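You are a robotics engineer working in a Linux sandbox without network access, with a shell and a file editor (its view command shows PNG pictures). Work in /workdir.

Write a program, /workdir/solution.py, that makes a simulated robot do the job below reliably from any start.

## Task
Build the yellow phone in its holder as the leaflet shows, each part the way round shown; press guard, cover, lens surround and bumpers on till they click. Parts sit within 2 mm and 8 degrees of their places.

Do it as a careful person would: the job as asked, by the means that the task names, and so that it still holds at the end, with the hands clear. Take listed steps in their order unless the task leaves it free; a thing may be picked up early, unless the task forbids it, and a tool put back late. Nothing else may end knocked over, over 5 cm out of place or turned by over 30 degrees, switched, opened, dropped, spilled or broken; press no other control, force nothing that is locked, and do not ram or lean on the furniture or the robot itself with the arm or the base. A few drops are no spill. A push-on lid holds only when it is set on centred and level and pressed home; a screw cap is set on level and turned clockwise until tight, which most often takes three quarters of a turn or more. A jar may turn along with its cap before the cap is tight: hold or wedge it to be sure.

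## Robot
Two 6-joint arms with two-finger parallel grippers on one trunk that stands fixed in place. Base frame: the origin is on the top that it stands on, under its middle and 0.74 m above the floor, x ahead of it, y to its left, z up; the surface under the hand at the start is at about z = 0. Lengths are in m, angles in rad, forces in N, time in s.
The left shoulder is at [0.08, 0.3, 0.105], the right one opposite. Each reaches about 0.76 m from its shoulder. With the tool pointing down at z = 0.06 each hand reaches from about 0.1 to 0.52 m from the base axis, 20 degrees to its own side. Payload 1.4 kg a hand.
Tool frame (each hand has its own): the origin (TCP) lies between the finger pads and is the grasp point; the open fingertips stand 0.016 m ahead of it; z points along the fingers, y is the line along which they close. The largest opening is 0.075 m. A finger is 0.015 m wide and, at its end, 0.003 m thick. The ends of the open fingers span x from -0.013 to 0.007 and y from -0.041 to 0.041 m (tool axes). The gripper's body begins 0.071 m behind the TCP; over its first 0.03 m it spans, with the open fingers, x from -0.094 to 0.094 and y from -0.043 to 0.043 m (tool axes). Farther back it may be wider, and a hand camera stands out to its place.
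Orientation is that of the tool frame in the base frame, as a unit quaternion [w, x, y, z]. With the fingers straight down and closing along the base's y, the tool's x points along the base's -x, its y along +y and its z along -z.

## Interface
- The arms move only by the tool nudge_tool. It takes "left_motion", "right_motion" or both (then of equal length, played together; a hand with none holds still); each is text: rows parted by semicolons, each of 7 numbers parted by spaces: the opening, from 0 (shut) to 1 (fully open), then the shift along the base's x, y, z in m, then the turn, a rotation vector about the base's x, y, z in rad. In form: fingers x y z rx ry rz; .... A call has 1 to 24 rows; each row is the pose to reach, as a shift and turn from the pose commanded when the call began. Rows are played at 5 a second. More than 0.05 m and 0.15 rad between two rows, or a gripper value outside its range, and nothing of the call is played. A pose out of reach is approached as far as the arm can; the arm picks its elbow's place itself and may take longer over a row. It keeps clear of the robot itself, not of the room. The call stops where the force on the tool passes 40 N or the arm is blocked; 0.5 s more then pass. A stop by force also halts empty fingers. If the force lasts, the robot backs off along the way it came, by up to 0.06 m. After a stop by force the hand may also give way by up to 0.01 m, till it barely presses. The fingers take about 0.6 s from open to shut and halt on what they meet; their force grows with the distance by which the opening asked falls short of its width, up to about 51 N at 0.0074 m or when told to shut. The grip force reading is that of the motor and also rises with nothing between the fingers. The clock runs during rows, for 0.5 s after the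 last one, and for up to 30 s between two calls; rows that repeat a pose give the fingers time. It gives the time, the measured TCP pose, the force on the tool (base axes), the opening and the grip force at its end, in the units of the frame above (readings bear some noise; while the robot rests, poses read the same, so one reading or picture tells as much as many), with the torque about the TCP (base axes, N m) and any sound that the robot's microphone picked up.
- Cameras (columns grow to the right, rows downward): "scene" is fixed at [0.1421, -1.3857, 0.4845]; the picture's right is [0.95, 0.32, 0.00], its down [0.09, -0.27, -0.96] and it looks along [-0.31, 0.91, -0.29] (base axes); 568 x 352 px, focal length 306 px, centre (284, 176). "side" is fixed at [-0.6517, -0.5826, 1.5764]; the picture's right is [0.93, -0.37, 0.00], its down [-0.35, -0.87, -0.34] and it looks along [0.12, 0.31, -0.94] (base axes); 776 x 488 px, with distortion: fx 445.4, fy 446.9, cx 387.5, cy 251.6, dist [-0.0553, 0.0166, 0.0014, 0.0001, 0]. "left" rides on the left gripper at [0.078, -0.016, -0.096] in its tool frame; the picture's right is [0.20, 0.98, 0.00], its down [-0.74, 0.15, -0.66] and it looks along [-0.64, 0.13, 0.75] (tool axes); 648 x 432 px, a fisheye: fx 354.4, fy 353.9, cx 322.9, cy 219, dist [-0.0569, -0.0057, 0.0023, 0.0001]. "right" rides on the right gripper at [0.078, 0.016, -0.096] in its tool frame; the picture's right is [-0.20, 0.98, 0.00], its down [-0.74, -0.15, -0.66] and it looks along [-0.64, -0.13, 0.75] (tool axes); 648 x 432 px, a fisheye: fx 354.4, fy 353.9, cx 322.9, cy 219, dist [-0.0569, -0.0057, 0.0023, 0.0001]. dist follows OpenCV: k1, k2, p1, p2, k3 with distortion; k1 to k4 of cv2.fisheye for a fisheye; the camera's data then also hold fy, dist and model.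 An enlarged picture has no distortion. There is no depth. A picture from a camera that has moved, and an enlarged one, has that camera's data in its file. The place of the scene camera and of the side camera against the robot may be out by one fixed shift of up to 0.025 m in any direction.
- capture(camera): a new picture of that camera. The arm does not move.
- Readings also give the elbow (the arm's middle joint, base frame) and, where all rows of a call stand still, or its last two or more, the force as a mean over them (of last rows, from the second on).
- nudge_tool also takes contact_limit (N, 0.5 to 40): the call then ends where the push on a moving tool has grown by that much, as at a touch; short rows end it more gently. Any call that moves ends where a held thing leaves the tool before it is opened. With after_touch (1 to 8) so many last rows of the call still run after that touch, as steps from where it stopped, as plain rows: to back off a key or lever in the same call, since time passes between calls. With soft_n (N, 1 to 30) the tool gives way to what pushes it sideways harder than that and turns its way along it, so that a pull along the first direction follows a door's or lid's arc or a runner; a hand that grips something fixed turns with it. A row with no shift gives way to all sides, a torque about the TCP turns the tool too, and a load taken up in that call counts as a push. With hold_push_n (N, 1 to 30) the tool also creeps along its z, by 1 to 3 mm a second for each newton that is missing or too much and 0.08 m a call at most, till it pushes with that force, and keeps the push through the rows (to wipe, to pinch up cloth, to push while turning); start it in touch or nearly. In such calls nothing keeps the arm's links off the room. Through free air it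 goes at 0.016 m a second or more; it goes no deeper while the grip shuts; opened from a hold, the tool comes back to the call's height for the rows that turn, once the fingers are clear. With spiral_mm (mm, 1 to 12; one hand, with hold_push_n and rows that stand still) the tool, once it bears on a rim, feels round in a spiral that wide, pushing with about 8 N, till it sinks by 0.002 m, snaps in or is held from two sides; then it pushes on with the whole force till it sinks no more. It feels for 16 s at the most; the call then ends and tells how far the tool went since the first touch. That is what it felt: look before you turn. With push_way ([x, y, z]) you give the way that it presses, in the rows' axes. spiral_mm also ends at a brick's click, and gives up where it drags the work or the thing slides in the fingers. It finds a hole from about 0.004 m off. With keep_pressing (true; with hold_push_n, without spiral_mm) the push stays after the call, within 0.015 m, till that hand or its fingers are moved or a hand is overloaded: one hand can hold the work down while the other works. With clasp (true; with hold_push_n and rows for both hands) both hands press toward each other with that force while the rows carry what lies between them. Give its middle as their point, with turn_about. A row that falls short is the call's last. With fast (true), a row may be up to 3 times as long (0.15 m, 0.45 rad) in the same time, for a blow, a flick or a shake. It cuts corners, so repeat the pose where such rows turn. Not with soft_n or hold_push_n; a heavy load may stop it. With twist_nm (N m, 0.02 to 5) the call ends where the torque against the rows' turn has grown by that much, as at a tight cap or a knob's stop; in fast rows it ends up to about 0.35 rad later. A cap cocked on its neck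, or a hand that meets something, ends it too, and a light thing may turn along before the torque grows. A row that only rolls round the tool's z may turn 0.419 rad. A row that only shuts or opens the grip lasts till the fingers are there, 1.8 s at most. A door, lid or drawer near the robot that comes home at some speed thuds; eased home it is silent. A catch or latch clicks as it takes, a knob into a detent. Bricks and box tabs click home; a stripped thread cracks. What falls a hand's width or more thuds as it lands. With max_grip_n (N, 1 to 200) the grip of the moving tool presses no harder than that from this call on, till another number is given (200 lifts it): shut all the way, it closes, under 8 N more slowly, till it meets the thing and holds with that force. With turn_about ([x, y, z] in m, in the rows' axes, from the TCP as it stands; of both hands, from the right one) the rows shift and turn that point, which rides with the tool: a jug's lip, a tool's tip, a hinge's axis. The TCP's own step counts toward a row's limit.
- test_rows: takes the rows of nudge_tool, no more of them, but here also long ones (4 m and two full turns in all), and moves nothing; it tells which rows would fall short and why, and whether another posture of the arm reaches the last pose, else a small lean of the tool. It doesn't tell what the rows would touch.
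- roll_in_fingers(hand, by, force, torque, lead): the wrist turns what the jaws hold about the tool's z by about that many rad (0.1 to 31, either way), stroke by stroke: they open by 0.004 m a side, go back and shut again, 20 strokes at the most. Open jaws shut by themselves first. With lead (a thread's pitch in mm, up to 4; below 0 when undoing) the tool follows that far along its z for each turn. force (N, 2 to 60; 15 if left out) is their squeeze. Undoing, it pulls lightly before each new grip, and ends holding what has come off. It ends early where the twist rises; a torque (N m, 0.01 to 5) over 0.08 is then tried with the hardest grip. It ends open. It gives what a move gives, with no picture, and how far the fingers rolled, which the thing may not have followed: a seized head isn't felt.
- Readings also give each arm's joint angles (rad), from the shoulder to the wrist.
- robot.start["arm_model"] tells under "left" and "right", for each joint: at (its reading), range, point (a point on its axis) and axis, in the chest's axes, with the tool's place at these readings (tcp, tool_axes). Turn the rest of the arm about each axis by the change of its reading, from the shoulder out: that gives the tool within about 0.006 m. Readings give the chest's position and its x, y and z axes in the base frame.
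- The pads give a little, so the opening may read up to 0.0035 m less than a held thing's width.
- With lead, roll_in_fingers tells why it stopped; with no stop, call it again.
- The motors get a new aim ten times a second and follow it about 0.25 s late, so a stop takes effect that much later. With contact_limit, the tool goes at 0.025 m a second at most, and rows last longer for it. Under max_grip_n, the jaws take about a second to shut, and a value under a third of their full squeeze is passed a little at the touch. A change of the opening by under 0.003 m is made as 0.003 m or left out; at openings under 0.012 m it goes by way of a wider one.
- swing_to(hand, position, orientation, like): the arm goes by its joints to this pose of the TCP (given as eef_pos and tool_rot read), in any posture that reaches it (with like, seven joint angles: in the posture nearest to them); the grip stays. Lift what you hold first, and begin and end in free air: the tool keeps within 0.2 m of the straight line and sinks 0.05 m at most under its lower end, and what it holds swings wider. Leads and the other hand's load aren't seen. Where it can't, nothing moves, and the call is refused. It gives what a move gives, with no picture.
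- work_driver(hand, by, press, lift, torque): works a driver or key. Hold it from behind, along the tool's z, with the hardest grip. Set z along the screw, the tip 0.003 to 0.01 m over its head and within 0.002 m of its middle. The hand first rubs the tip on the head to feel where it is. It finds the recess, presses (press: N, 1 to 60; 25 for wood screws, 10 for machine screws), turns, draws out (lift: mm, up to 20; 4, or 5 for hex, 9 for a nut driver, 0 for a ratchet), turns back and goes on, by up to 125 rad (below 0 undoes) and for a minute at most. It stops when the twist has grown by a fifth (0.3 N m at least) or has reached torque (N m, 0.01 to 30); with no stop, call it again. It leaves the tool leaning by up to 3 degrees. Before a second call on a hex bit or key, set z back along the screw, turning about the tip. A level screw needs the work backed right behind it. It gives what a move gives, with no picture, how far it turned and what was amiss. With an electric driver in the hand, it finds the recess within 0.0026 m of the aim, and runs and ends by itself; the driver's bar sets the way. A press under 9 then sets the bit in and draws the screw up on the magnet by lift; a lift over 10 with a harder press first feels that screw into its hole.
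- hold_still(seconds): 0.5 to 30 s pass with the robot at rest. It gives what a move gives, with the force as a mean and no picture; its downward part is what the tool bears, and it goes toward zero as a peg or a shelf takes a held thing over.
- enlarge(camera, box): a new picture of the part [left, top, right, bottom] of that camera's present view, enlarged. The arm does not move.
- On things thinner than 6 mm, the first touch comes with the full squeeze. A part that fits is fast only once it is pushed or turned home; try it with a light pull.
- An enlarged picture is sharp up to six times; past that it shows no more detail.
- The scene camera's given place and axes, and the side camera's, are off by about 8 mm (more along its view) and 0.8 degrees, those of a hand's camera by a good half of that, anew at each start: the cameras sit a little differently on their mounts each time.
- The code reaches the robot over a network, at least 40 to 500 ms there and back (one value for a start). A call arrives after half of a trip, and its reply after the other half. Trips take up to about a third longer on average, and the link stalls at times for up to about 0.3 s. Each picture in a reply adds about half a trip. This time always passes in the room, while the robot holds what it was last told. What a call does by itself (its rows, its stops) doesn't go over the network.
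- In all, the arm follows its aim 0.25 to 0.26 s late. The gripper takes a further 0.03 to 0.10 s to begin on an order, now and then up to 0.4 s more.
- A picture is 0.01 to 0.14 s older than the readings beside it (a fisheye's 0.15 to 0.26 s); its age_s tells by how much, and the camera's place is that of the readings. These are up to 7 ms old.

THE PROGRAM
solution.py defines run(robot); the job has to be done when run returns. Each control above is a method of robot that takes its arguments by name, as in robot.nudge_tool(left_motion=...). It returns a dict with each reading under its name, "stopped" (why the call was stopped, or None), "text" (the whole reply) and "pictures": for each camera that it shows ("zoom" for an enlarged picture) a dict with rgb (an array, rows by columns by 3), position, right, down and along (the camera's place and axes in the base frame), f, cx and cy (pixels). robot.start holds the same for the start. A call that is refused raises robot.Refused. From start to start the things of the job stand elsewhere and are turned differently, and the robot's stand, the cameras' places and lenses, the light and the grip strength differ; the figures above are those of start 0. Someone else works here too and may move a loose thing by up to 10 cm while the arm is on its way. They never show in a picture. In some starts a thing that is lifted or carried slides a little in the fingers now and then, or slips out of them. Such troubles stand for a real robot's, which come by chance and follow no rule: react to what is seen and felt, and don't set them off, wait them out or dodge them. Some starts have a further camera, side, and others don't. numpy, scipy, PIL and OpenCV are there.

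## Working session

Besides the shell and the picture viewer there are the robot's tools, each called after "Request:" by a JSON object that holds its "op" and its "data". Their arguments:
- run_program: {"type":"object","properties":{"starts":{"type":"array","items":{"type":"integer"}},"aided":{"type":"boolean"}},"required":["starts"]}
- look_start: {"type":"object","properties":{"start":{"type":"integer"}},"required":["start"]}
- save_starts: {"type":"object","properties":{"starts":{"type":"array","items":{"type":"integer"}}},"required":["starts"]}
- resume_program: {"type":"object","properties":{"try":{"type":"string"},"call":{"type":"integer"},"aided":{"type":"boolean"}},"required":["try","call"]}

Start 0 reads:
clock: 0.0
left_eef_pos: [0.3963, 0.2969, 0.1117]
left_tool_rot: [-0.013, 0.0, 1.0, -0.002]
left_ft_force: [0.7, 0.4, 0.2]
left_torque: [-0.01, -0.01, 0.03]
left_opening: 0.0751
left_grasp_force: 0.0
left_joint angles: [0.007, 0.449, 0.0, 1.33, 1.389, 1.567, 0.007]
left_elbow: [0.1949, 0.2988, 0.343]
right_eef_pos: [0.3983, -0.2969, 0.1194]
right_tool_rot: [-0.014, -0.001, 1.0, 0.002]
right_ft_force: [-1.4, 0.5, -0.6]
right_torque: [0.03, 0.0, 0.02]
right_opening: 0.0751
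right_grasp_force: 0.0
right_joint angles: [0.007, 0.461, 0.0, 1.283, 1.426, 1.567, 0.005]
right_elbow: [0.197, -0.2988, 0.3421]
chest position: [0.0, -0.0, 0.1053]
chest axes: [[1.0, 0.0, 0.0], [0.0, 1.0, 0.0], [0.0, 0.0, 1.0]]
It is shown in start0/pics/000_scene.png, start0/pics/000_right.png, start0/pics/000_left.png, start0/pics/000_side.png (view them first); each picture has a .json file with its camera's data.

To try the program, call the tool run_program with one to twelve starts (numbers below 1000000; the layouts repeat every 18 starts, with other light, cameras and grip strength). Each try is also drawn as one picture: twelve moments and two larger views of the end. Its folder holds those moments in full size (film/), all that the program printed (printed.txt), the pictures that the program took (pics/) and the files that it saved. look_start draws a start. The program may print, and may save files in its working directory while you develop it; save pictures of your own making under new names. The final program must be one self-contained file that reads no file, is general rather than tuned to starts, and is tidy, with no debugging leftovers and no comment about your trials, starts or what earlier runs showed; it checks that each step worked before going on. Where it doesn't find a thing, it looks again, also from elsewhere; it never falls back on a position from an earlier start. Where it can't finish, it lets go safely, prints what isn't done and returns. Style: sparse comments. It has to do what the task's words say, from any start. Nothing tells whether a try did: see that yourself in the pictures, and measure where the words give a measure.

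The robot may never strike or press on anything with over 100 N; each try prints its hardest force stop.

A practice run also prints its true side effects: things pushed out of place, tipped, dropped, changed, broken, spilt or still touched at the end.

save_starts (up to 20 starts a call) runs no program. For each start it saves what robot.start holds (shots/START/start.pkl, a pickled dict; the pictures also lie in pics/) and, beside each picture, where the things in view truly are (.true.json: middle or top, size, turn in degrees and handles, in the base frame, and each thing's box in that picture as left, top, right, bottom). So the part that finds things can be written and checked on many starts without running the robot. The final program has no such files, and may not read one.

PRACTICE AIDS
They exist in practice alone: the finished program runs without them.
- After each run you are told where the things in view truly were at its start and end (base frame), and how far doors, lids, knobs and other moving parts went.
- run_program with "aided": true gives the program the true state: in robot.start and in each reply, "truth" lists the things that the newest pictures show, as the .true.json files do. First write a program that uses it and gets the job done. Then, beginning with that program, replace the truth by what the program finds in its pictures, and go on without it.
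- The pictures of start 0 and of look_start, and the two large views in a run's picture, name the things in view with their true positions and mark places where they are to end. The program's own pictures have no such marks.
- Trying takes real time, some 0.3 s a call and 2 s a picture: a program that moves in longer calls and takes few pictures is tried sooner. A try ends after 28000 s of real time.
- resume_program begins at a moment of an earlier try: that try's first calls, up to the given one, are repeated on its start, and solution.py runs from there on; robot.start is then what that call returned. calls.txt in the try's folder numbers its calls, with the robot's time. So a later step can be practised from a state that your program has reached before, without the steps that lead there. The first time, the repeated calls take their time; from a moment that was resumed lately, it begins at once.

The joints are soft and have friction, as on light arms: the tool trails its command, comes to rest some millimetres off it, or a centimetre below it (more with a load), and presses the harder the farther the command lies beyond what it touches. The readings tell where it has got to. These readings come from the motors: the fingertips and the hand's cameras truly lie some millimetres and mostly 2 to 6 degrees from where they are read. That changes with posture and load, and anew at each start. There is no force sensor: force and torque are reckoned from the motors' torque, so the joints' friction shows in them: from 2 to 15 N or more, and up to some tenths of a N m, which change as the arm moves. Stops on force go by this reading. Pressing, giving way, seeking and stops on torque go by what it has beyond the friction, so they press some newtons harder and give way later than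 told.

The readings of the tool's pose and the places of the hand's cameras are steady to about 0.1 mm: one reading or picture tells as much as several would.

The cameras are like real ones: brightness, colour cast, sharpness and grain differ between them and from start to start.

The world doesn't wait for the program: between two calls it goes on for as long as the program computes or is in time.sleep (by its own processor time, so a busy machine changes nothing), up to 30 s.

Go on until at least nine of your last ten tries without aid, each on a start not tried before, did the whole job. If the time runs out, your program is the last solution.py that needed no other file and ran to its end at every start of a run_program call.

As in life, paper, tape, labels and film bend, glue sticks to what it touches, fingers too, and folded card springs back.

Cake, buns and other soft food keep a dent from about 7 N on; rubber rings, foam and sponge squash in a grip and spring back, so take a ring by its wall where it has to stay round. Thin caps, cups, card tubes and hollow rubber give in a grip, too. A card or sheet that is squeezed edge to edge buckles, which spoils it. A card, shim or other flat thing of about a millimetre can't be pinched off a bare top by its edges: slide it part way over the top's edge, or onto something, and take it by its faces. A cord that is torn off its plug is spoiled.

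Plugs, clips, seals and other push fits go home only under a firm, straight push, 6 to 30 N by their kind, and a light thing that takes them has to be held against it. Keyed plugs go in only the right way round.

```bash
cd /workdir; ls -laR . | head -50; cat start0/pics/*.json; nproc; free -g; python3 -c "import cv2,scipy,numpy,PIL;print(cv2.__version__,scipy.__version__,numpy.__version__,PIL.__version__)"
```

```text
.:
total 16
drwxr-xr-x  4 agent agent 4096 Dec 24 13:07 .
drwxr-xr-x 22 root  root  4096 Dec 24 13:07 ..
drwxr-xr-x  2 agent agent 4096 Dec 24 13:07 pics
drwxr-xr-x  3 agent agent 4096 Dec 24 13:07 start0

./pics:
total 8
drwxr-xr-x 2 agent agent 4096 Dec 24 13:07 .
drwxr-xr-x 4 agent agent 4096 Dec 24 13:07 ..

./start0:
total 12
drwxr-xr-x 3 agent agent 4096 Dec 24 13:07 .
drwxr-xr-x 4 agent agent 4096 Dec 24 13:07 ..
drwxr-xr-x 2 agent agent 4096 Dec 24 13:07 pics

./start0/pics:
total 1540
drwxr-xr-x 2 agent agent   4096 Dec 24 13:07 .
drwxr-xr-x 3 agent agent   4096 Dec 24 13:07 ..
-rw-r--r-- 1 agent agent    273 Jan  1  1970 000_left.json
-rw-r--r-- 1 agent agent 374582 Jan  1  1970 000_left.png
-rw-r--r-- 1 agent agent    274 Jan  1  1970 000_right.json
-rw-r--r-- 1 agent agent 358299 Jan  1  1970 000_right.png
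-rw-r--r-- 1 agent agent    197 Jan  1  1970 000_scene.json
-rw-r--r-- 1 agent agent 306510 Jan  1  1970 000_scene.png
-rw-r--r-- 1 agent agent    278 Jan  1  1970 000_side.json
-rw-r--r-- 1 agent agent 507332 Jan  1  1970 000_side.png
{"position": [0.3201, 0.282, 0.2098], "right": [-0.2029, 0.9792, 0.0018], "down": [0.7555, 0.1554, 0.6365], "along": [0.623, 0.1305, -0.7713], "f": 354.4, "cx": 322.9, "cy": 219.0, "fy": 353.9, "dist": [-0.0569, -0.0057, 0.0023, 0.0001], "model": "fisheye", "age_s": 0.193}{"position": [0.323, -0.2804, 0.2187], "right": [0.2019, 0.9794, -0.0023], "down": [0.757, -0.1545, 0.6349], "along": [0.6215, -0.13, -0.7726], "f": 354.4, "cx": 322.9, "cy": 219.0, "fy": 353.9, "dist": [-0.0569, -0.0057, 0.0023, 0.0001], "model": "fisheye", "age_s": 0.155}{"position": [0.1421, -1.3857, 0.4845], "right": [0.9478, 0.3188, 0.0], "down": [0.092, -0.2736, -0.9574], "along": [-0.3053, 0.9075, -0.2887], "f": 305.6, "cx": 284.0, "cy": 176.0, "age_s": 0.037}{"position": [-0.6517, -0.5826, 1.5764], "right": [0.9294, -0.3691, 0.0], "down": [-0.3475, -0.8749, -0.3373], "along": [0.1245, 0.3135, -0.9414], "f": 445.4, "cx": 387.5, "cy": 251.6, "fy": 446.9, "dist": [-0.0553, 0.0166, 0.0014, 0.0001, 0], "model": "radial", "age_s": 0.058}2
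               total        used        free      shared  buff/cache   available
Mem:               3           0           3           0           0           3
Swap:              0           0           0
4.12.0 1.16.1 2.3.5 12.3.0
```

View /workdir/start0/pics/000_scene.png

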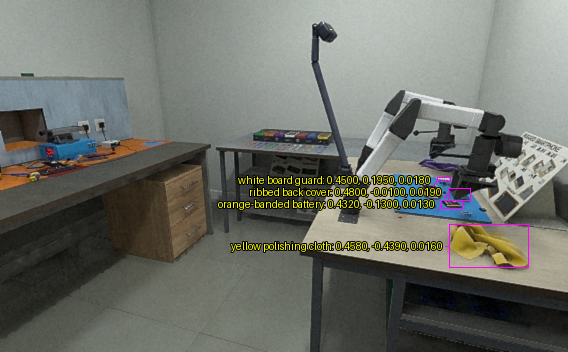

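View /workdir/start0/pics/000_right.png

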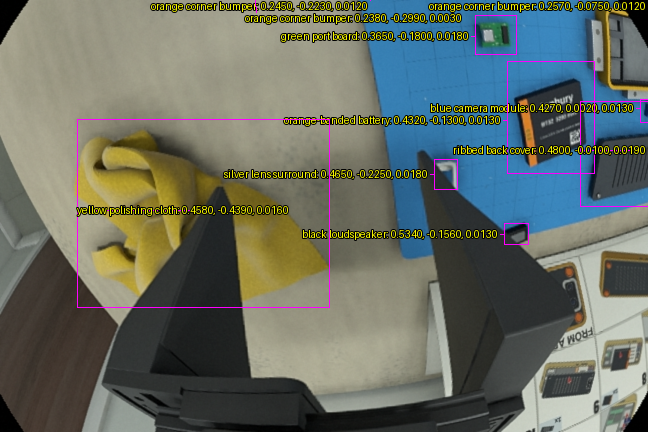

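View /workdir/start0/pics/000_left.png

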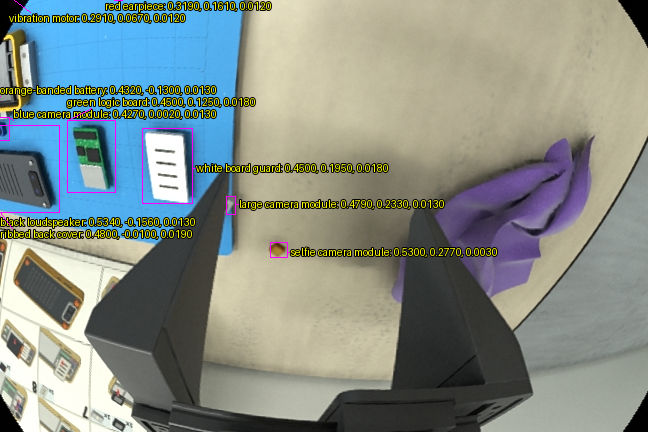

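View /workdir/start0/pics/000_side.png

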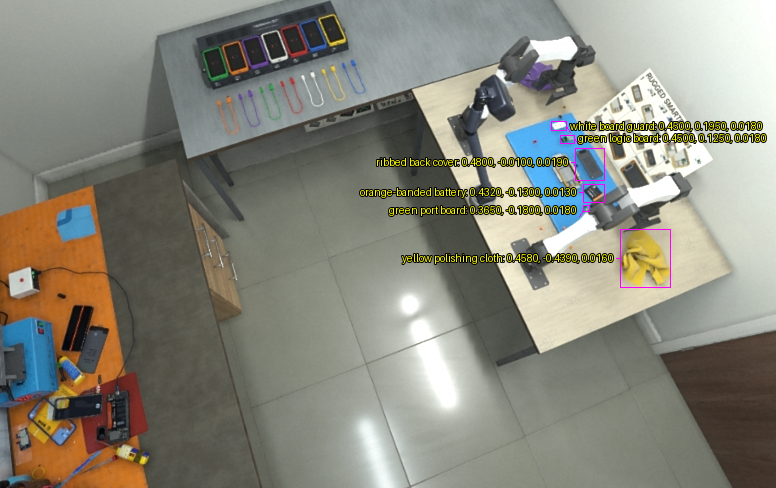

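Request:
{"op": "save_starts", "data": {"starts": [0,1,2,3,4,5,6,7,8,9,10,11,12,13,14,15,16,17]}}

```text
shots/0: start.pkl, pics/000_scene.true.json, pics/000_right.true.json, pics/000_left.true.json, pics/000_side.true.json
shots/1: start.pkl, pics/000_scene.true.json, pics/000_right.true.json, pics/000_left.true.json, pics/000_side.true.json
shots/2: start.pkl, pics/000_scene.true.json, pics/000_right.true.json, pics/000_left.true.json, pics/000_side.true.json
shots/3: start.pkl, pics/000_scene.true.json, pics/000_right.true.json, pics/000_left.true.json, pics/000_side.true.json
shots/4: start.pkl, pics/000_scene.true.json, pics/000_right.true.json, pics/000_left.true.json, pics/000_side.true.json
shots/5: start.pkl, pics/000_scene.true.json, pics/000_right.true.json, pics/000_left.true.json, pics/000_side.true.json
shots/6: start.pkl, pics/000_scene.true.json, pics/000_right.true.json, pics/000_left.true.json, pics/000_side.true.json
shots/7: start.pkl, pics/000_scene.true.json, pics/000_right.true.json, pics/000_left.true.json, pics/000_side.true.json
shots/8: start.pkl, pics/000_scene.true.json, pics/000_right.true.json, pics/000_left.true.json, pics/000_side.true.json
shots/9: start.pkl, pics/000_scene.true.json, pics/000_right.true.json, pics/000_left.true.json, pics/000_side.true.json
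shots/10: start.pkl, pics/000_scene.true.json, pics/000_right.true.json, pics/000_left.true.json, pics/000_side.true.json
shots/11: start.pkl, pics/000_scene.true.json, pics/000_right.true.json, pics/000_left.true.json, pics/000_side.true.json
shots/12: start.pkl, pics/000_scene.true.json, pics/000_right.true.json, pics/000_left.true.json, pics/000_side.true.json
shots/13: start.pkl, pics/000_scene.true.json, pics/000_right.true.json, pics/000_left.true.json, pics/000_side.true.json
shots/14: start.pkl, pics/000_scene.true.json, pics/000_right.true.json, pics/000_left.true.json, pics/000_side.true.json
shots/15: start.pkl, pics/000_scene.true.json, pics/000_right.true.json, pics/000_left.true.json, pics/000_side.true.json
shots/16: start.pkl, pics/000_scene.true.json, pics/000_right.true.json, pics/000_left.true.json, pics/000_side.true.json
shots/17: start.pkl, pics/000_scene.true.json, pics/000_right.true.json, pics/000_left.true.json, pics/000_side.true.json
```

```bash
cd /workdir; ls shots/0 shots/0/pics; cat shots/0/pics/000_right.true.json; echo; cat shots/0/pics/000_side.true.json; python3 -c "
import pickle
d=pickle.load(open('shots/0/start.pkl','rb'))
for k,v in d.items():
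    if k=='pictures':
        for c,p in v.items(): print(c,{a:(b if a!='rgb' else b.shape) for a,b in p.items()})
    else: print(k,':',v)
"
```

```text
shots/0:
pics
start.pkl

shots/0/pics:
000_left.json
000_left.png
000_left.true.json
000_right.json
000_right.png
000_right.true.json
000_scene.json
000_scene.png
000_scene.true.json
000_side.json
000_side.png
000_side.true.json
{"time_s": 0.0, "things": [{"name": "large camera module", "centre": [0.479, 0.233, 0.013], "size": [0.015, 0.015, 0.008], "yaw": 152.0, "tilt": 0, "foot_top_z": [0.009, 0.017]}, {"name": "blue camera module", "centre": [0.427, 0.002, 0.013], "size": [0.012, 0.012, 0.008], "yaw": 84.0, "tilt": 0, "foot_top_z": [0.009, 0.017], "box": [640, 99, 658, 122]}, {"name": "selfie camera module", "centre": [0.53, 0.277, 0.003], "size": [0.01, 0.01, 0.006], "yaw": -36.0, "tilt": 0, "foot_top_z": [0.0, 0.006]}, {"name": "red earpiece", "centre": [0.319, 0.161, 0.012], "size": [0.015, 0.01, 0.006], "yaw": 174.0, "tilt": 0, "foot_top_z": [0.009, 0.015]}, {"name": "vibration motor", "centre": [0.291, 0.067, 0.012], "size": [0.016, 0.009, 0.006], "yaw": -114.0, "tilt": 0, "foot_top_z": [0.009, 0.015]}, {"name": "black loudspeaker", "centre": [0.534, -0.156, 0.013], "size": [0.021, 0.017, 0.007], "yaw": -79.0, "tilt": 0, "foot_top_z": [0.009, 0.016], "box": [504, 223, 528, 244]}, {"name": "green port board", "centre": [0.365, -0.18, 0.018], "size": [0.021, 0.016, 0.004], "yaw": -90.0, "tilt": 0, "foot_top_z": [0.016, 0.02], "box": [475, 15, 516, 54]}, {"name": "green logic board", "centre": [0.45, 0.125, 0.018], "size": [0.025, 0.055, 0.003], "yaw": -90.0, "tilt": 0, "foot_top_z": [0.016, 0.019]}, {"name": "orange-banded battery", "centre": [0.432, -0.13, 0.013], "size": [0.06, 0.055, 0.008], "yaw": 103.0, "tilt":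 0, "foot_top_z": [0.009, 0.017], "box": [507, 61, 594, 173]}, {"name": "white board guard", "centre": [0.45, 0.195, 0.018], "size": [0.028, 0.055, 0.004], "yaw": -90.0, "tilt": 0, "foot_top_z": [0.016, 0.02]}, {"name": "ribbed back cover", "centre": [0.48, -0.01, 0.019], "size": [0.134, 0.059, 0.006], "yaw": -90.0, "tilt": 0, "foot_top_z": [0.016, 0.022], "box": [580, 101, 681, 206]}, {"name": "silver lens surround", "centre": [0.465, -0.225, 0.018], "size": [0.019, 0.034, 0.004], "yaw": -90.0, "tilt": 0, "foot_top_z": [0.016, 0.02], "box": [434, 159, 457, 189]}, {"name": "orange corner bumper", "centre": [0.257, -0.075, 0.012], "size": [0.01, 0.01, 0.006], "yaw": 71.0, "tilt": 0, "foot_top_z": [0.009, 0.015], "box": [575, -85, 584, -79]}, {"name": "orange corner bumper", "centre": [0.245, -0.223, 0.012], "size": [0.01, 0.01, 0.006], "yaw": 120.0, "tilt": 0, "foot_top_z": [0.009, 0.015], "box": [374, -138, 399, -122]}, {"name": "orange corner bumper", "centre": [0.238, -0.299, 0.003], "size": [0.01, 0.01, 0.006], "yaw": -180.0, "tilt": 0, "foot_top_z": [0.0, 0.006], "box": [245, -122, 268, -105]}, {"name": "yellow polishing cloth", "centre": [0.458, -0.439, 0.016], "corners": [[0.382, -0.417, 0.04], [0.412, -0.531, 0.002], [0.554, -0.511, 0.008], [0.538, -0.322, 0.003]], "top_z": 0.056, "own_corners": [[0.453, -0.442, 0.001], [0.412, -0.531, 0.002], [0.473, -0.547, 0.009], [0.538, -0.322, 0.003]], "lies_open": 0.36, "box": [77, 119, 329, 307]}]}
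{"time_s": 0.0, "things": [{"name": "large camera module", "centre": [0.479, 0.233, 0.013], "size": [0.015, 0.015, 0.008], "yaw": 152.0, "tilt": 0, "foot_top_z": [0.009, 0.017]}, {"name": "blue camera module", "centre": [0.427, 0.002, 0.013], "size": [0.012, 0.012, 0.008], "yaw": 84.0, "tilt": 0, "foot_top_z": [0.009, 0.017]}, {"name": "selfie camera module", "centre": [0.53, 0.277, 0.003], "size": [0.01, 0.01, 0.006], "yaw": -36.0, "tilt": 0, "foot_top_z": [0.0, 0.006]}, {"name": "red earpiece", "centre": [0.319, 0.161, 0.012], "size": [0.015, 0.01, 0.006], "yaw": 174.0, "tilt": 0, "foot_top_z": [0.009, 0.015]}, {"name": "vibration motor", "centre": [0.291, 0.067, 0.012], "size": [0.016, 0.009, 0.006], "yaw": -114.0, "tilt": 0, "foot_top_z": [0.009, 0.015]}, {"name": "black loudspeaker", "centre": [0.534, -0.156, 0.013], "size": [0.021, 0.017, 0.007], "yaw": -79.0, "tilt": 0, "foot_top_z": [0.009, 0.016]}, {"name": "green port board", "centre": [0.365, -0.18, 0.018], "size": [0.021, 0.016, 0.004], "yaw": -90.0, "tilt": 0, "foot_top_z": [0.016, 0.02], "box": [583, 205, 589, 211]}, {"name": "green logic board", "centre": [0.45, 0.125, 0.018], "size": [0.025, 0.055, 0.003], "yaw": -90.0, "tilt": 0, "foot_top_z": [0.016, 0.019], "box": [560, 135, 574, 143]}, {"name": "orange-banded battery", "centre": [0.432, -0.13, 0.013], "size": [0.06, 0.055, 0.008], "yaw": 103.0, "tilt": 0, "foot_top_z": [0.009, 0.017], "box": [583, 184, 604, 202]}, {"name": "white board guard", "centre": [0.45, 0.195, 0.018], "size": [0.028, 0.055, 0.004], "yaw": -90.0, "tilt": 0, "foot_top_z": [0.016, 0.02], "box": [551, 121, 566, 130]}, {"name": "ribbed back cover", "centre": [0.48, -0.01, 0.019], "size": [0.134, 0.059, 0.006], "yaw": -90.0, "tilt": 0, "foot_top_z": [0.016, 0.022], "box": [575, 148,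 604, 180]}, {"name": "silver lens surround", "centre": [0.465, -0.225, 0.018], "size": [0.019, 0.034, 0.004], "yaw": -90.0, "tilt": 0, "foot_top_z": [0.016, 0.02]}, {"name": "orange corner bumper", "centre": [0.257, -0.075, 0.012], "size": [0.01, 0.01, 0.006], "yaw": 71.0, "tilt": 0, "foot_top_z": [0.009, 0.015]}, {"name": "orange corner bumper", "centre": [0.245, -0.223, 0.012], "size": [0.01, 0.01, 0.006], "yaw": 120.0, "tilt": 0, "foot_top_z": [0.009, 0.015]}, {"name": "orange corner bumper", "centre": [0.238, -0.299, 0.003], "size": [0.01, 0.01, 0.006], "yaw": -180.0, "tilt": 0, "foot_top_z": [0.0, 0.006]}, {"name": "yellow polishing cloth", "centre": [0.458, -0.439, 0.016], "corners": [[0.382, -0.417, 0.04], [0.412, -0.531, 0.002], [0.554, -0.511, 0.008], [0.538, -0.322, 0.003]], "top_z": 0.056, "own_corners": [[0.453, -0.442, 0.001], [0.412, -0.531, 0.002], [0.473, -0.547, 0.009], [0.538, -0.322, 0.003]], "lies_open": 0.36, "box": [620, 229, 670, 287]}]}stopped : None
text : clock: 0.0
left_eef_pos: [0.3963, 0.2969, 0.1117]
left_tool_rot: [-0.013, 0.0, 1.0, -0.002]
left_ft_force: [0.7, 0.4, 0.2]
left_torque: [-0.01, -0.01, 0.03]
left_opening: 0.0751
left_grasp_force: 0.0
left_joint angles: [0.007, 0.449, 0.0, 1.33, 1.389, 1.567, 0.007]
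left_elbow: [0.1949, 0.2988, 0.343]
right_eef_pos: [0.3983, -0.2969, 0.1194]
right_tool_rot: [-0.014, -0.001, 1.0, 0.002]
right_ft_force: [-1.4, 0.5, -0.6]
right_torque: [0.03, 0.0, 0.02]
right_opening: 0.0751
right_grasp_force: 0.0
right_joint angles: [0.007, 0.461, 0.0, 1.283, 1.426, 1.567, 0.005]
right_elbow: [0.197, -0.2988, 0.3421]
chest position: [0.0, -0.0, 0.1053]
chest axes: [[1.0, 0.0, 0.0], [0.0, 1.0, 0.0], [0.0, 0.0, 1.0]]
clock : 0.0
left_eef_pos : [0.3963, 0.2969, 0.1117]
left_tool_rot : [-0.013, 0.0, 1.0, -0.002]
left_ft_force : [0.7, 0.4, 0.2]
left_torque : [-0.01, -0.01, 0.03]
left_opening : 0.0751
left_grasp_force : 0.0
left_joint angles : [0.007, 0.449, 0.0, 1.33, 1.389, 1.567, 0.007]
left_elbow : [0.1949, 0.2988, 0.343]
right_eef_pos : [0.3983, -0.2969, 0.1194]
right_tool_rot : [-0.014, -0.001, 1.0, 0.002]
right_ft_force : [-1.4, 0.5, -0.6]
right_torque : [0.03, 0.0, 0.02]
right_opening : 0.0751
right_grasp_force : 0.0
right_joint angles : [0.007, 0.461, 0.0, 1.283, 1.426, 1.567, 0.005]
right_elbow : [0.197, -0.2988, 0.3421]
chest position : [0.0, -0.0, 0.1053]
chest axes : [[1.0, 0.0, 0.0], [0.0, 1.0, 0.0], [0.0, 0.0, 1.0]]
scene {'position': array([ 0.1421, -1.3857,  0.4845]), 'right': array([0.9478, 0.3188, 0.    ]), 'down': array([ 0.092 , -0.2736, -0.9574]), 'along': array([-0.3053,  0.9075, -0.2887]), 'f': 305.6, 'cx': 284.0, 'cy': 176.0, 'age_s': 0.037, 'rgb': (352, 568, 3)}
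right {'position': array([ 0.323 , -0.2804,  0.2187]), 'right': array([ 0.2019,  0.9794, -0.0023]), 'down': array([ 0.757 , -0.1545,  0.6349]), 'along': array([ 0.6215, -0.13  , -0.7726]), 'f': 354.4, 'cx': 322.9, 'cy': 219.0, 'fy': 353.9, 'dist': array([-0.0569, -0.0057,  0.0023,  0.0001]), 'model': 'fisheye', 'age_s': 0.155, 'rgb': (432, 648, 3)}
left {'position': array([0.3201, 0.282 , 0.2098]), 'right': array([-0.2029,  0.9792,  0.0018]), 'down': array([0.7555, 0.1554, 0.6365]), 'along': array([ 0.623 ,  0.1305, -0.7713]), 'f': 354.4, 'cx': 322.9, 'cy': 219.0, 'fy': 353.9, 'dist': array([-0.0569, -0.0057,  0.0023,  0.0001]), 'model': 'fisheye', 'age_s': 0.193, 'rgb': (432, 648, 3)}
side {'position': array([-0.6517, -0.5826,  1.5764]), 'right': array([ 0.9294, -0.3691,  0.    ]), 'down': array([-0.3475, -0.8749, -0.3373]), 'along': array([ 0.1245,  0.3135, -0.9414]), 'f': 445.4, 'cx': 387.5, 'cy': 251.6, 'fy': 446.9, 'dist': array([-0.0553,  0.0166,  0.0014,  0.0001,  0.    ]), 'model': 'radial', 'age_s': 0.058, 'rgb': (488, 776, 3)}
arm_model : {'left': {'at': [0.00646, 0.44907, 0.0, 1.33081, 1.38841, 1.56713, 0.00663], 'range': [[-2.58309, 3.01942], [-1.53589, 2.05949], [0.0, 0.0], [0.03491, 3.05433], [-1.53589, 1.53589], [0.03491, 3.10669], [-2.05949, 2.05949]], 'point': [[0.06, 0.3, -0.0409], [0.08, 0.2998, 0.0], [0.08, 0.2998, 0.0], [0.1946, 0.2991, 0.2379], [0.4467, 0.2975, 0.2457], [0.4842, 0.2973, 0.1707], [0.4438, 0.2974, 0.1364]], 'axis': [[0.0, 0.0, -1.0], [0.0064, 1.0, 0.0], [0.0, 0.0, 0.0], [0.0064, 1.0, 0.0], [0.0064, 1.0, 0.0], [0.9996, -0.0064, -0.0267], [0.0268, 0.0034, 0.9996]], 'slides': [False, False, False, False, False, False, False], 'tcp': [0.3963, 0.297, 0.0067], 'tool_axes': [[-0.9996, -0.0002, 0.0268], [-0.0003, 1.0, -0.0034], [-0.0268, -0.0034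, -0.9996]]}, 'right': {'at': [0.00681, 0.46077, 0.0, 1.28334, 1.42611, 1.56748, 0.00593], 'range': [[-2.58309, 3.01942], [-1.53589, 2.05949], [0.0, 0.0], [0.03491, 3.05433], [-1.53589, 1.53589], [0.03491, 3.10669], [-2.05949, 2.05949]], 'point': [[0.06, -0.3, -0.0409], [0.08, -0.2998, 0.0], [0.08, -0.2998, 0.0], [0.1974, -0.299, 0.2365], [0.4491, -0.2973, 0.2533], [0.4864, -0.2971, 0.1782], [0.4459, -0.2972, 0.1441]], 'axis': [[0.0, 0.0, 1.0], [-0.0069, 1.0, 0.0], [0.0, 0.0, 0.0], [-0.0069, 1.0, 0.0], [-0.0069, 1.0, 0.0], [-0.9996, -0.0069, 0.0287], [-0.0287, 0.0031, -0.9996]], 'slides': [False, False, False, False, False, False, False], 'tcp': [0.3982, -0.2969, 0.0144], 'tool_axes': [[-0.9996, -0.0009, 0.0287], [-0.0008, 1.0, 0.0031], [-0.0287, 0.0031, -0.9996]]}}
```

```bash
cd /workdir; python3 -c "
import json,glob,pickle
for s in range(18):
    T={}
    for f in glob.glob(f'shots/{s}/pics/*.true.json'):
        for t in json.load(open(f))['things']:
            T[(t['name'],tuple(t.get('centre',t.get('top',[]))))]=t
    d=pickle.load(open(f'shots/{s}/start.pkl','rb'))
    print('=== start',s,list(d['pictures']),d['left_eef_pos'],d['right_eef_pos'],d['chest position'])
    for k in sorted(T):
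        t=T[k]
        if 'size' in t: print('  %-24s'%t['name'],t['centre'],t['size'],t['yaw'],t['tilt'],t['foot_top_z'])
        else: print('  %-24s'%t['name'],t.get('centre'))
" > truth_all.txt; head -120 truth_all.txt
```

```text
=== start 0 ['scene', 'right', 'left', 'side'] [0.3963, 0.2969, 0.1117] [0.3983, -0.2969, 0.1194] [0.0, -0.0, 0.1053]
  black loudspeaker        [0.534, -0.156, 0.013] [0.021, 0.017, 0.007] -79.0 0 [0.009, 0.016]
  blue camera module       [0.427, 0.002, 0.013] [0.012, 0.012, 0.008] 84.0 0 [0.009, 0.017]
  green logic board        [0.45, 0.125, 0.018] [0.025, 0.055, 0.003] -90.0 0 [0.016, 0.019]
  green port board         [0.365, -0.18, 0.018] [0.021, 0.016, 0.004] -90.0 0 [0.016, 0.02]
  large camera module      [0.479, 0.233, 0.013] [0.015, 0.015, 0.008] 152.0 0 [0.009, 0.017]
  orange corner bumper     [0.238, -0.299, 0.003] [0.01, 0.01, 0.006] -180.0 0 [0.0, 0.006]
  orange corner bumper     [0.245, -0.223, 0.012] [0.01, 0.01, 0.006] 120.0 0 [0.009, 0.015]
  orange corner bumper     [0.257, -0.075, 0.012] [0.01, 0.01, 0.006] 71.0 0 [0.009, 0.015]
  orange-banded battery    [0.432, -0.13, 0.013] [0.06, 0.055, 0.008] 103.0 0 [0.009, 0.017]
  red earpiece             [0.319, 0.161, 0.012] [0.015, 0.01, 0.006] 174.0 0 [0.009, 0.015]
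  ribbed back cover        [0.48, -0.01, 0.019] [0.134, 0.059, 0.006] -90.0 0 [0.016, 0.022]
  selfie camera module     [0.53, 0.277, 0.003] [0.01, 0.01, 0.006] -36.0 0 [0.0, 0.006]
  silver lens surround     [0.465, -0.225, 0.018] [0.019, 0.034, 0.004] -90.0 0 [0.016, 0.02]
  vibration motor          [0.291, 0.067, 0.012] [0.016, 0.009, 0.006] -114.0 0 [0.009, 0.015]
  white board guard        [0.45, 0.195, 0.018] [0.028, 0.055, 0.004] -90.0 0 [0.016, 0.02]
  yellow polishing cloth   [0.458, -0.439, 0.016]
=== start 1 ['scene', 'right', 'left', 'side'] [0.3956, 0.2969, 0.1073] [0.3982, -0.2974, 0.1188] [0.0001, -0.0, 0.1051]
  black loudspeaker        [0.28, -0.092, 0.013] [0.021, 0.017, 0.007] 127.0 0 [0.009, 0.016]
  blue camera module       [0.272, 0.146, 0.013] [0.012, 0.012, 0.008] -177.0 0 [0.009, 0.017]
  blue work board          [0.28, 0.04, 0.009] [0.5, 0.32, 0.018] -90.0 0 [0.0, 0.018]
  green logic board        [0.35, 0.175, 0.018] [0.025, 0.055, 0.003] -90.0 0 [0.016, 0.019]
  green port board         [0.265, -0.13, 0.018] [0.021, 0.016, 0.004] -90.0 0 [0.016, 0.02]
  large camera module      [0.4, 0.332, 0.004] [0.015, 0.015, 0.008] -129.0 0 [0.0, 0.008]
  orange-banded battery    [0.405, -0.108, 0.013] [0.06, 0.055, 0.008] 104.0 0 [0.009, 0.017]
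  phone building leaflet   [0.555, 0.034, 0.133] [0.42, 0.193, 0.265] -90.0 0 [0.0, 0.265]
  purple screen cloth      [0.367, 0.508, 0.014]
  ribbed back cover        [0.38, 0.04, 0.019] [0.134, 0.059, 0.006] -90.0 0 [0.016, 0.022]
  selfie camera module     [0.282, 0.287, 0.012] [0.01, 0.01, 0.006] -56.0 0 [0.009, 0.015]
  silver lens surround     [0.365, -0.175, 0.018] [0.019, 0.034, 0.004] -90.0 0 [0.016, 0.02]
  white board guard        [0.35, 0.245, 0.018] [0.028, 0.055, 0.004] -90.0 0 [0.016, 0.02]
  yellow phone frame       [0.27, 0.04, 0.016] [0.14, 0.066, 0.014] -90.0 0 [0.009, 0.024]
  yellow polishing cloth   [0.358, -0.389, 0.016]
=== start 2 ['scene', 'right', 'left', 'side'] [0.3944, 0.2969, 0.1131] [0.3979, -0.2973, 0.1193] [0.0, 0.0, 0.1048]
  black loudspeaker        [0.365, -0.125, 0.013] [0.021, 0.017, 0.007] -90.0 0 [0.009, 0.016]
  blue camera module       [0.442, 0.282, 0.004] [0.012, 0.012, 0.008] -109.0 0 [0.0, 0.008]
  green logic board        [0.45, 0.125, 0.018] [0.025, 0.055, 0.003] -90.0 0 [0.016, 0.019]
  green port board         [0.365, -0.18, 0.018] [0.021, 0.016, 0.004] -90.0 0 [0.016, 0.02]
  grey work board          [0.42, -0.275, -0.156] [0.56, 0.32, 0.018] -90.0 0 [-0.165, -0.147]
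  large camera module      [0.538, 0.107, 0.013] [0.015, 0.015, 0.008] -72.0 0 [0.009, 0.017]
  orange corner bumper     [0.252, -0.298, 0.003] [0.01, 0.01, 0.006] 143.0 0 [0.0, 0.006]
  orange corner bumper     [0.288, -0.143, 0.012] [0.01, 0.01, 0.006] 71.0 0 [0.009, 0.015]
  orange corner bumper     [0.329, 0.14, 0.012] [0.01, 0.01, 0.006] 42.0 0 [0.009, 0.015]
  orange-banded battery    [0.445, -0.144, 0.013] [0.06, 0.055, 0.008] 111.0 0 [0.009, 0.017]
  purple screen cloth      [0.467, 0.458, 0.014]
  ribbed back cover        [0.48, -0.01, 0.019] [0.134, 0.059, 0.006] -90.0 0 [0.016, 0.022]
  selfie camera module     [0.417, 0.133, 0.012] [0.01, 0.01, 0.006] -47.0 0 [0.009, 0.015]
  silver lens surround     [0.465, -0.225, 0.018] [0.019, 0.034, 0.004] -90.0 0 [0.016, 0.02]
  white board guard        [0.45, 0.195, 0.018] [0.028, 0.055, 0.004] -90.0 0 [0.016, 0.02]
  yellow polishing cloth   [0.458, -0.439, 0.016]
=== start 3 ['scene', 'right', 'left', 'side'] [0.3939, 0.2968, 0.1146] [0.3974, -0.2974, 0.1216] [-0.0001, -0.0002, 0.1051]
  black loudspeaker        [0.525, -0.153, 0.013] [0.021, 0.017, 0.007] -158.0 0 [0.009, 0.016]
  blue camera module       [0.464, 0.228, 0.004] [0.012, 0.012, 0.008] 72.0 0 [0.0, 0.008]
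  green logic board        [0.45, 0.075, 0.018] [0.025, 0.055, 0.003] -90.0 0 [0.016, 0.019]
  green port board         [0.365, -0.23, 0.018] [0.021, 0.016, 0.004] -90.0 0 [0.016, 0.02]
  large camera module      [0.36, 0.065, 0.013] [0.015, 0.015, 0.008] -90.0 0 [0.009, 0.017]
  orange corner bumper     [0.268, -0.319, 0.003] [0.01, 0.01, 0.006] 122.0 0 [0.0, 0.006]
  orange corner bumper     [0.306, -0.36, 0.003] [0.01, 0.01, 0.006] 13.0 0 [0.0, 0.006]
  orange corner bumper     [0.331, -0.227, 0.012] [0.01, 0.01, 0.006] 164.0 0 [0.009, 0.015]
  orange-banded battery    [0.465, -0.2, 0.013] [0.06, 0.055, 0.008] -90.0 0 [0.009, 0.017]
  purple screen cloth      [0.467, 0.408, 0.014]
  ribbed back cover        [0.48, -0.06, 0.019] [0.134, 0.059, 0.006] -90.0 0 [0.016, 0.022]
  selfie camera module     [0.505, 0.081, 0.012] [0.01, 0.01, 0.006] 88.0 0 [0.009, 0.015]
  silver lens surround     [0.465, -0.275, 0.018] [0.019, 0.034, 0.004] -90.0 0 [0.016, 0.02]
  vibration motor          [0.335, 0.04, 0.012] [0.016, 0.009, 0.006] 90.0 0 [0.009, 0.015]
  white board guard        [0.45, 0.145, 0.018] [0.028, 0.055, 0.004] -90.0 0 [0.016, 0.02]
  yellow polishing cloth   [0.458, -0.489, 0.016]
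=== start 4 ['scene', 'right', 'left', 'side'] [0.397, 0.2967, 0.1133] [0.3979, -0.2968, 0.12] [0.0002, 0.0001, 0.1049]
  black loudspeaker        [0.302, -0.083, 0.013] [0.021, 0.017, 0.007] 175.0 0 [0.009, 0.016]
  blue camera module       [0.404, 0.347, 0.004] [0.012, 0.012, 0.008] -132.0 0 [0.0, 0.008]
  blue work board          [0.33, 0.04, 0.009] [0.5, 0.32, 0.018] -90.0 0 [0.0, 0.018]
  green logic board        [0.4, 0.175, 0.018] [0.025, 0.055, 0.003] -90.0 0 [0.016, 0.019]
  green port board         [0.315, -0.13, 0.018] [0.021, 0.016, 0.004] -90.0 0 [0.016, 0.02]
  large camera module      [0.449, 0.305, 0.004] [0.015, 0.015, 0.008] -44.0 0 [0.0, 0.008]
  orange-banded battery    [0.469, -0.08, 0.013] [0.06, 0.055, 0.008] 163.0 0 [0.009, 0.017]
  phone building leaflet   [0.627, 0.023, 0.133] [0.42, 0.193, 0.265] -91.0 0 [0.0, 0.265]
  purple screen cloth      [0.417, 0.508, 0.014]
  red earpiece             [0.275, 0.21, 0.012] [0.015, 0.01, 0.006] -16.0 0 [0.009, 0.015]
  ribbed back cover        [0.43, 0.04, 0.019] [0.134, 0.059, 0.006] -90.0 0 [0.016, 0.022]
  selfie camera module     [0.503, 0.114, 0.003] [0.01, 0.01, 0.006] -163.0 0 [0.0, 0.006]
  silver lens surround     [0.415, -0.175, 0.018] [0.019, 0.034, 0.004] -90.0 0 [0.016, 0.02]
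  white board guard        [0.4, 0.245, 0.018] [0.028, 0.055, 0.004] -90.0 0 [0.016, 0.02]
  yellow phone frame       [0.32, 0.04, 0.016] [0.14, 0.066, 0.014] -90.0 0 [0.009, 0.024]
  yellow polishing cloth   [0.408, -0.389, 0.016]
=== start 5 ['scene', 'right', 'left', 'side'] [0.3967, 0.2971, 0.1141] [0.3975, -0.2971, 0.1205] [-0.0, 0.0, 0.1051]
  black loudspeaker        [0.526, -0.193, 0.013] [0.021, 0.017, 0.007] -130.0 0 [0.009, 0.016]
  blue camera module       [0.488, 0.162, 0.013] [0.012, 0.012, 0.008] 93.0 0 [0.009, 0.017]
  green logic board        [0.45, 0.125, 0.018] [0.025, 0.055, 0.003] -90.0 0 [0.016, 0.019]
  green port board         [0.365, -0.18, 0.018] [0.021, 0.016, 0.004] -90.0 0 [0.016, 0.02]
  large camera module      [0.426, 0.083, 0.013] [0.015, 0.015, 0.008] -142.0 0 [0.009, 0.017]
  orange corner bumper     [0.277, -0.274, 0.003] [0.01, 0.01, 0.006] -162.0 0 [0.0, 0.006]
  orange corner bumper     [0.307, -0.144, 0.012] [0.01, 0.01, 0.006] 16.0 0 [0.009, 0.015]
  orange corner bumper     [0.321, 0.14, 0.012] [0.01, 0.01, 0.006] -48.0 0 [0.009, 0.015]
  orange-banded battery    [0.416, -0.165, 0.013] [0.06, 0.055, 0.008] -84.0 0 [0.009, 0.017]
  purple screen cloth      [0.467, 0.458, 0.014]
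  ribbed back cover        [0.48, -0.01, 0.019] [0.134, 0.059, 0.006] -90.0 0 [0.016, 0.022]
  selfie camera module     [0.441, 0.234, 0.012] [0.01, 0.01, 0.006] 107.0 0 [0.009, 0.015]
  silver lens surround     [0.465, -0.225, 0.018] [0.019, 0.034, 0.004] -90.0 0 [0.016, 0.02]
  vibration motor          [0.291, 0.087, 0.012] [0.016, 0.009, 0.006] -156.0 0 [0.009, 0.015]
  white board guard        [0.45, 0.195, 0.018] [0.028, 0.055, 0.004] -90.0 0 [0.016, 0.02]
  yellow polishing cloth   [0.458, -0.439, 0.016]
=== start 6 ['scene', 'right', 'left', 'side'] [0.3952, 0.2968, 0.1146] [0.3978, -0.2969, 0.1217] [-0.0, 0.0001, 0.1049]
  black loudspeaker        [0.527, -0.118, 0.013] [0.021, 0.017, 0.007] 109.0 0 [0.009, 0.016]
  blue camera module       [0.42, 0.248, 0.006] [0.012, 0.012, 0.008] -152.0 90 [0.0, 0.012]
  blue work board          [0.38, -0.01, 0.009] [0.5, 0.32, 0.018] -90.0 0 [0.0, 0.018]
  green logic board        [0.45, 0.125, 0.018] [0.025, 0.055, 0.003] -90.0 0 [0.016, 0.019]
  green port board         [0.365, -0.18, 0.018] [0.021, 0.016, 0.004] -90.0 0 [0.016, 0.02]
  grey work board          [0.42, -0.275, -0.156] [0.56, 0.32, 0.018] -90.0 0 [-0.165, -0.147]
  large camera module      [0.569, 0.222, 0.004] [0.015, 0.015, 0.008] 28.0 180 [0.0, 0.008]
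  orange corner bumper     [0.25, -0.25, 0.012] [0.01, 0.01, 0.006] 106.0 0 [0.009, 0.015]
  orange-banded battery    [0.436, -0.157, 0.013] [0.06, 0.055, 0.008] 29.0 0 [0.009, 0.017]
  purple screen cloth      [0.467, 0.458, 0.014]
  ribbed back cover        [0.48, -0.01, 0.019] [0.134, 0.059, 0.006] -90.0 0 [0.016, 0.022]
  selfie camera module     [0.404, 0.085, 0.012] [0.01, 0.01, 0.006] -110.0 0 [0.009, 0.015]
  silver lens surround     [0.465, -0.225, 0.018] [0.019, 0.034, 0.004] -90.0 0 [0.016, 0.02]
  white board guard        [0.45, 0.195, 0.018] [0.028, 0.055, 0.004] -90.0 0 [0.016, 0.02]
  yellow phone frame       [0.37, -0.01, 0.016] [0.14, 0.066, 0.014] -90.0 0 [0.009, 0.024]
  yellow polishing cloth   [0.458, -0.439, 0.016]
=== start 7 ['scene', 'right', 'left', 'side'] [0.3974, 0.2966, 0.1264] [0.3991, -0.2972, 0.1271] [0.0, 0.0, 0.105]
  black loudspeaker        [0.411, -0.102, 0.013] [0.021, 0.017, 0.007] 129.0 0 [0.009, 0.016]
```

Request:
{"op": "look_start", "data": {"start": 1}}

```text
clock: 0.0
left_eef_pos: [0.3956, 0.2969, 0.1073]
left_tool_rot: [-0.015, -0.001, 1.0, -0.002]
left_ft_force: [0.8, 0.6, 0.1]
left_torque: [-0.04, 0.0, 0.04]
left_opening: 0.0749
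left_grasp_force: 0.0
left_joint angles: [0.005, 0.449, 0.0, 1.349, 1.374, 1.567, 0.007]
left_elbow: [0.195, 0.299, 0.3429]
right_eef_pos: [0.3982, -0.2974, 0.1188]
right_tool_rot: [-0.014, 0.001, 1.0, 0.002]
right_ft_force: [-0.3, 0.8, 0.0]
right_torque: [-0.02, -0.03, 0.03]
right_opening: 0.0749
right_grasp_force: 0.0
right_joint angles: [0.005, 0.459, 0.0, 1.288, 1.422, 1.567, 0.007]
right_elbow: [0.1969, -0.2989, 0.3421]
chest position: [0.0001, -0.0, 0.1051]
chest axes: [[1.0, 0.0, 0.0], [0.0, 1.0, 0.0], [0.0, 0.0, 1.0]]
pictures: runs/002_start1/pics/000_scene.png, runs/002_start1/pics/000_right.png, runs/002_start1/pics/000_left.png, runs/002_start1/pics/000_side.png
```

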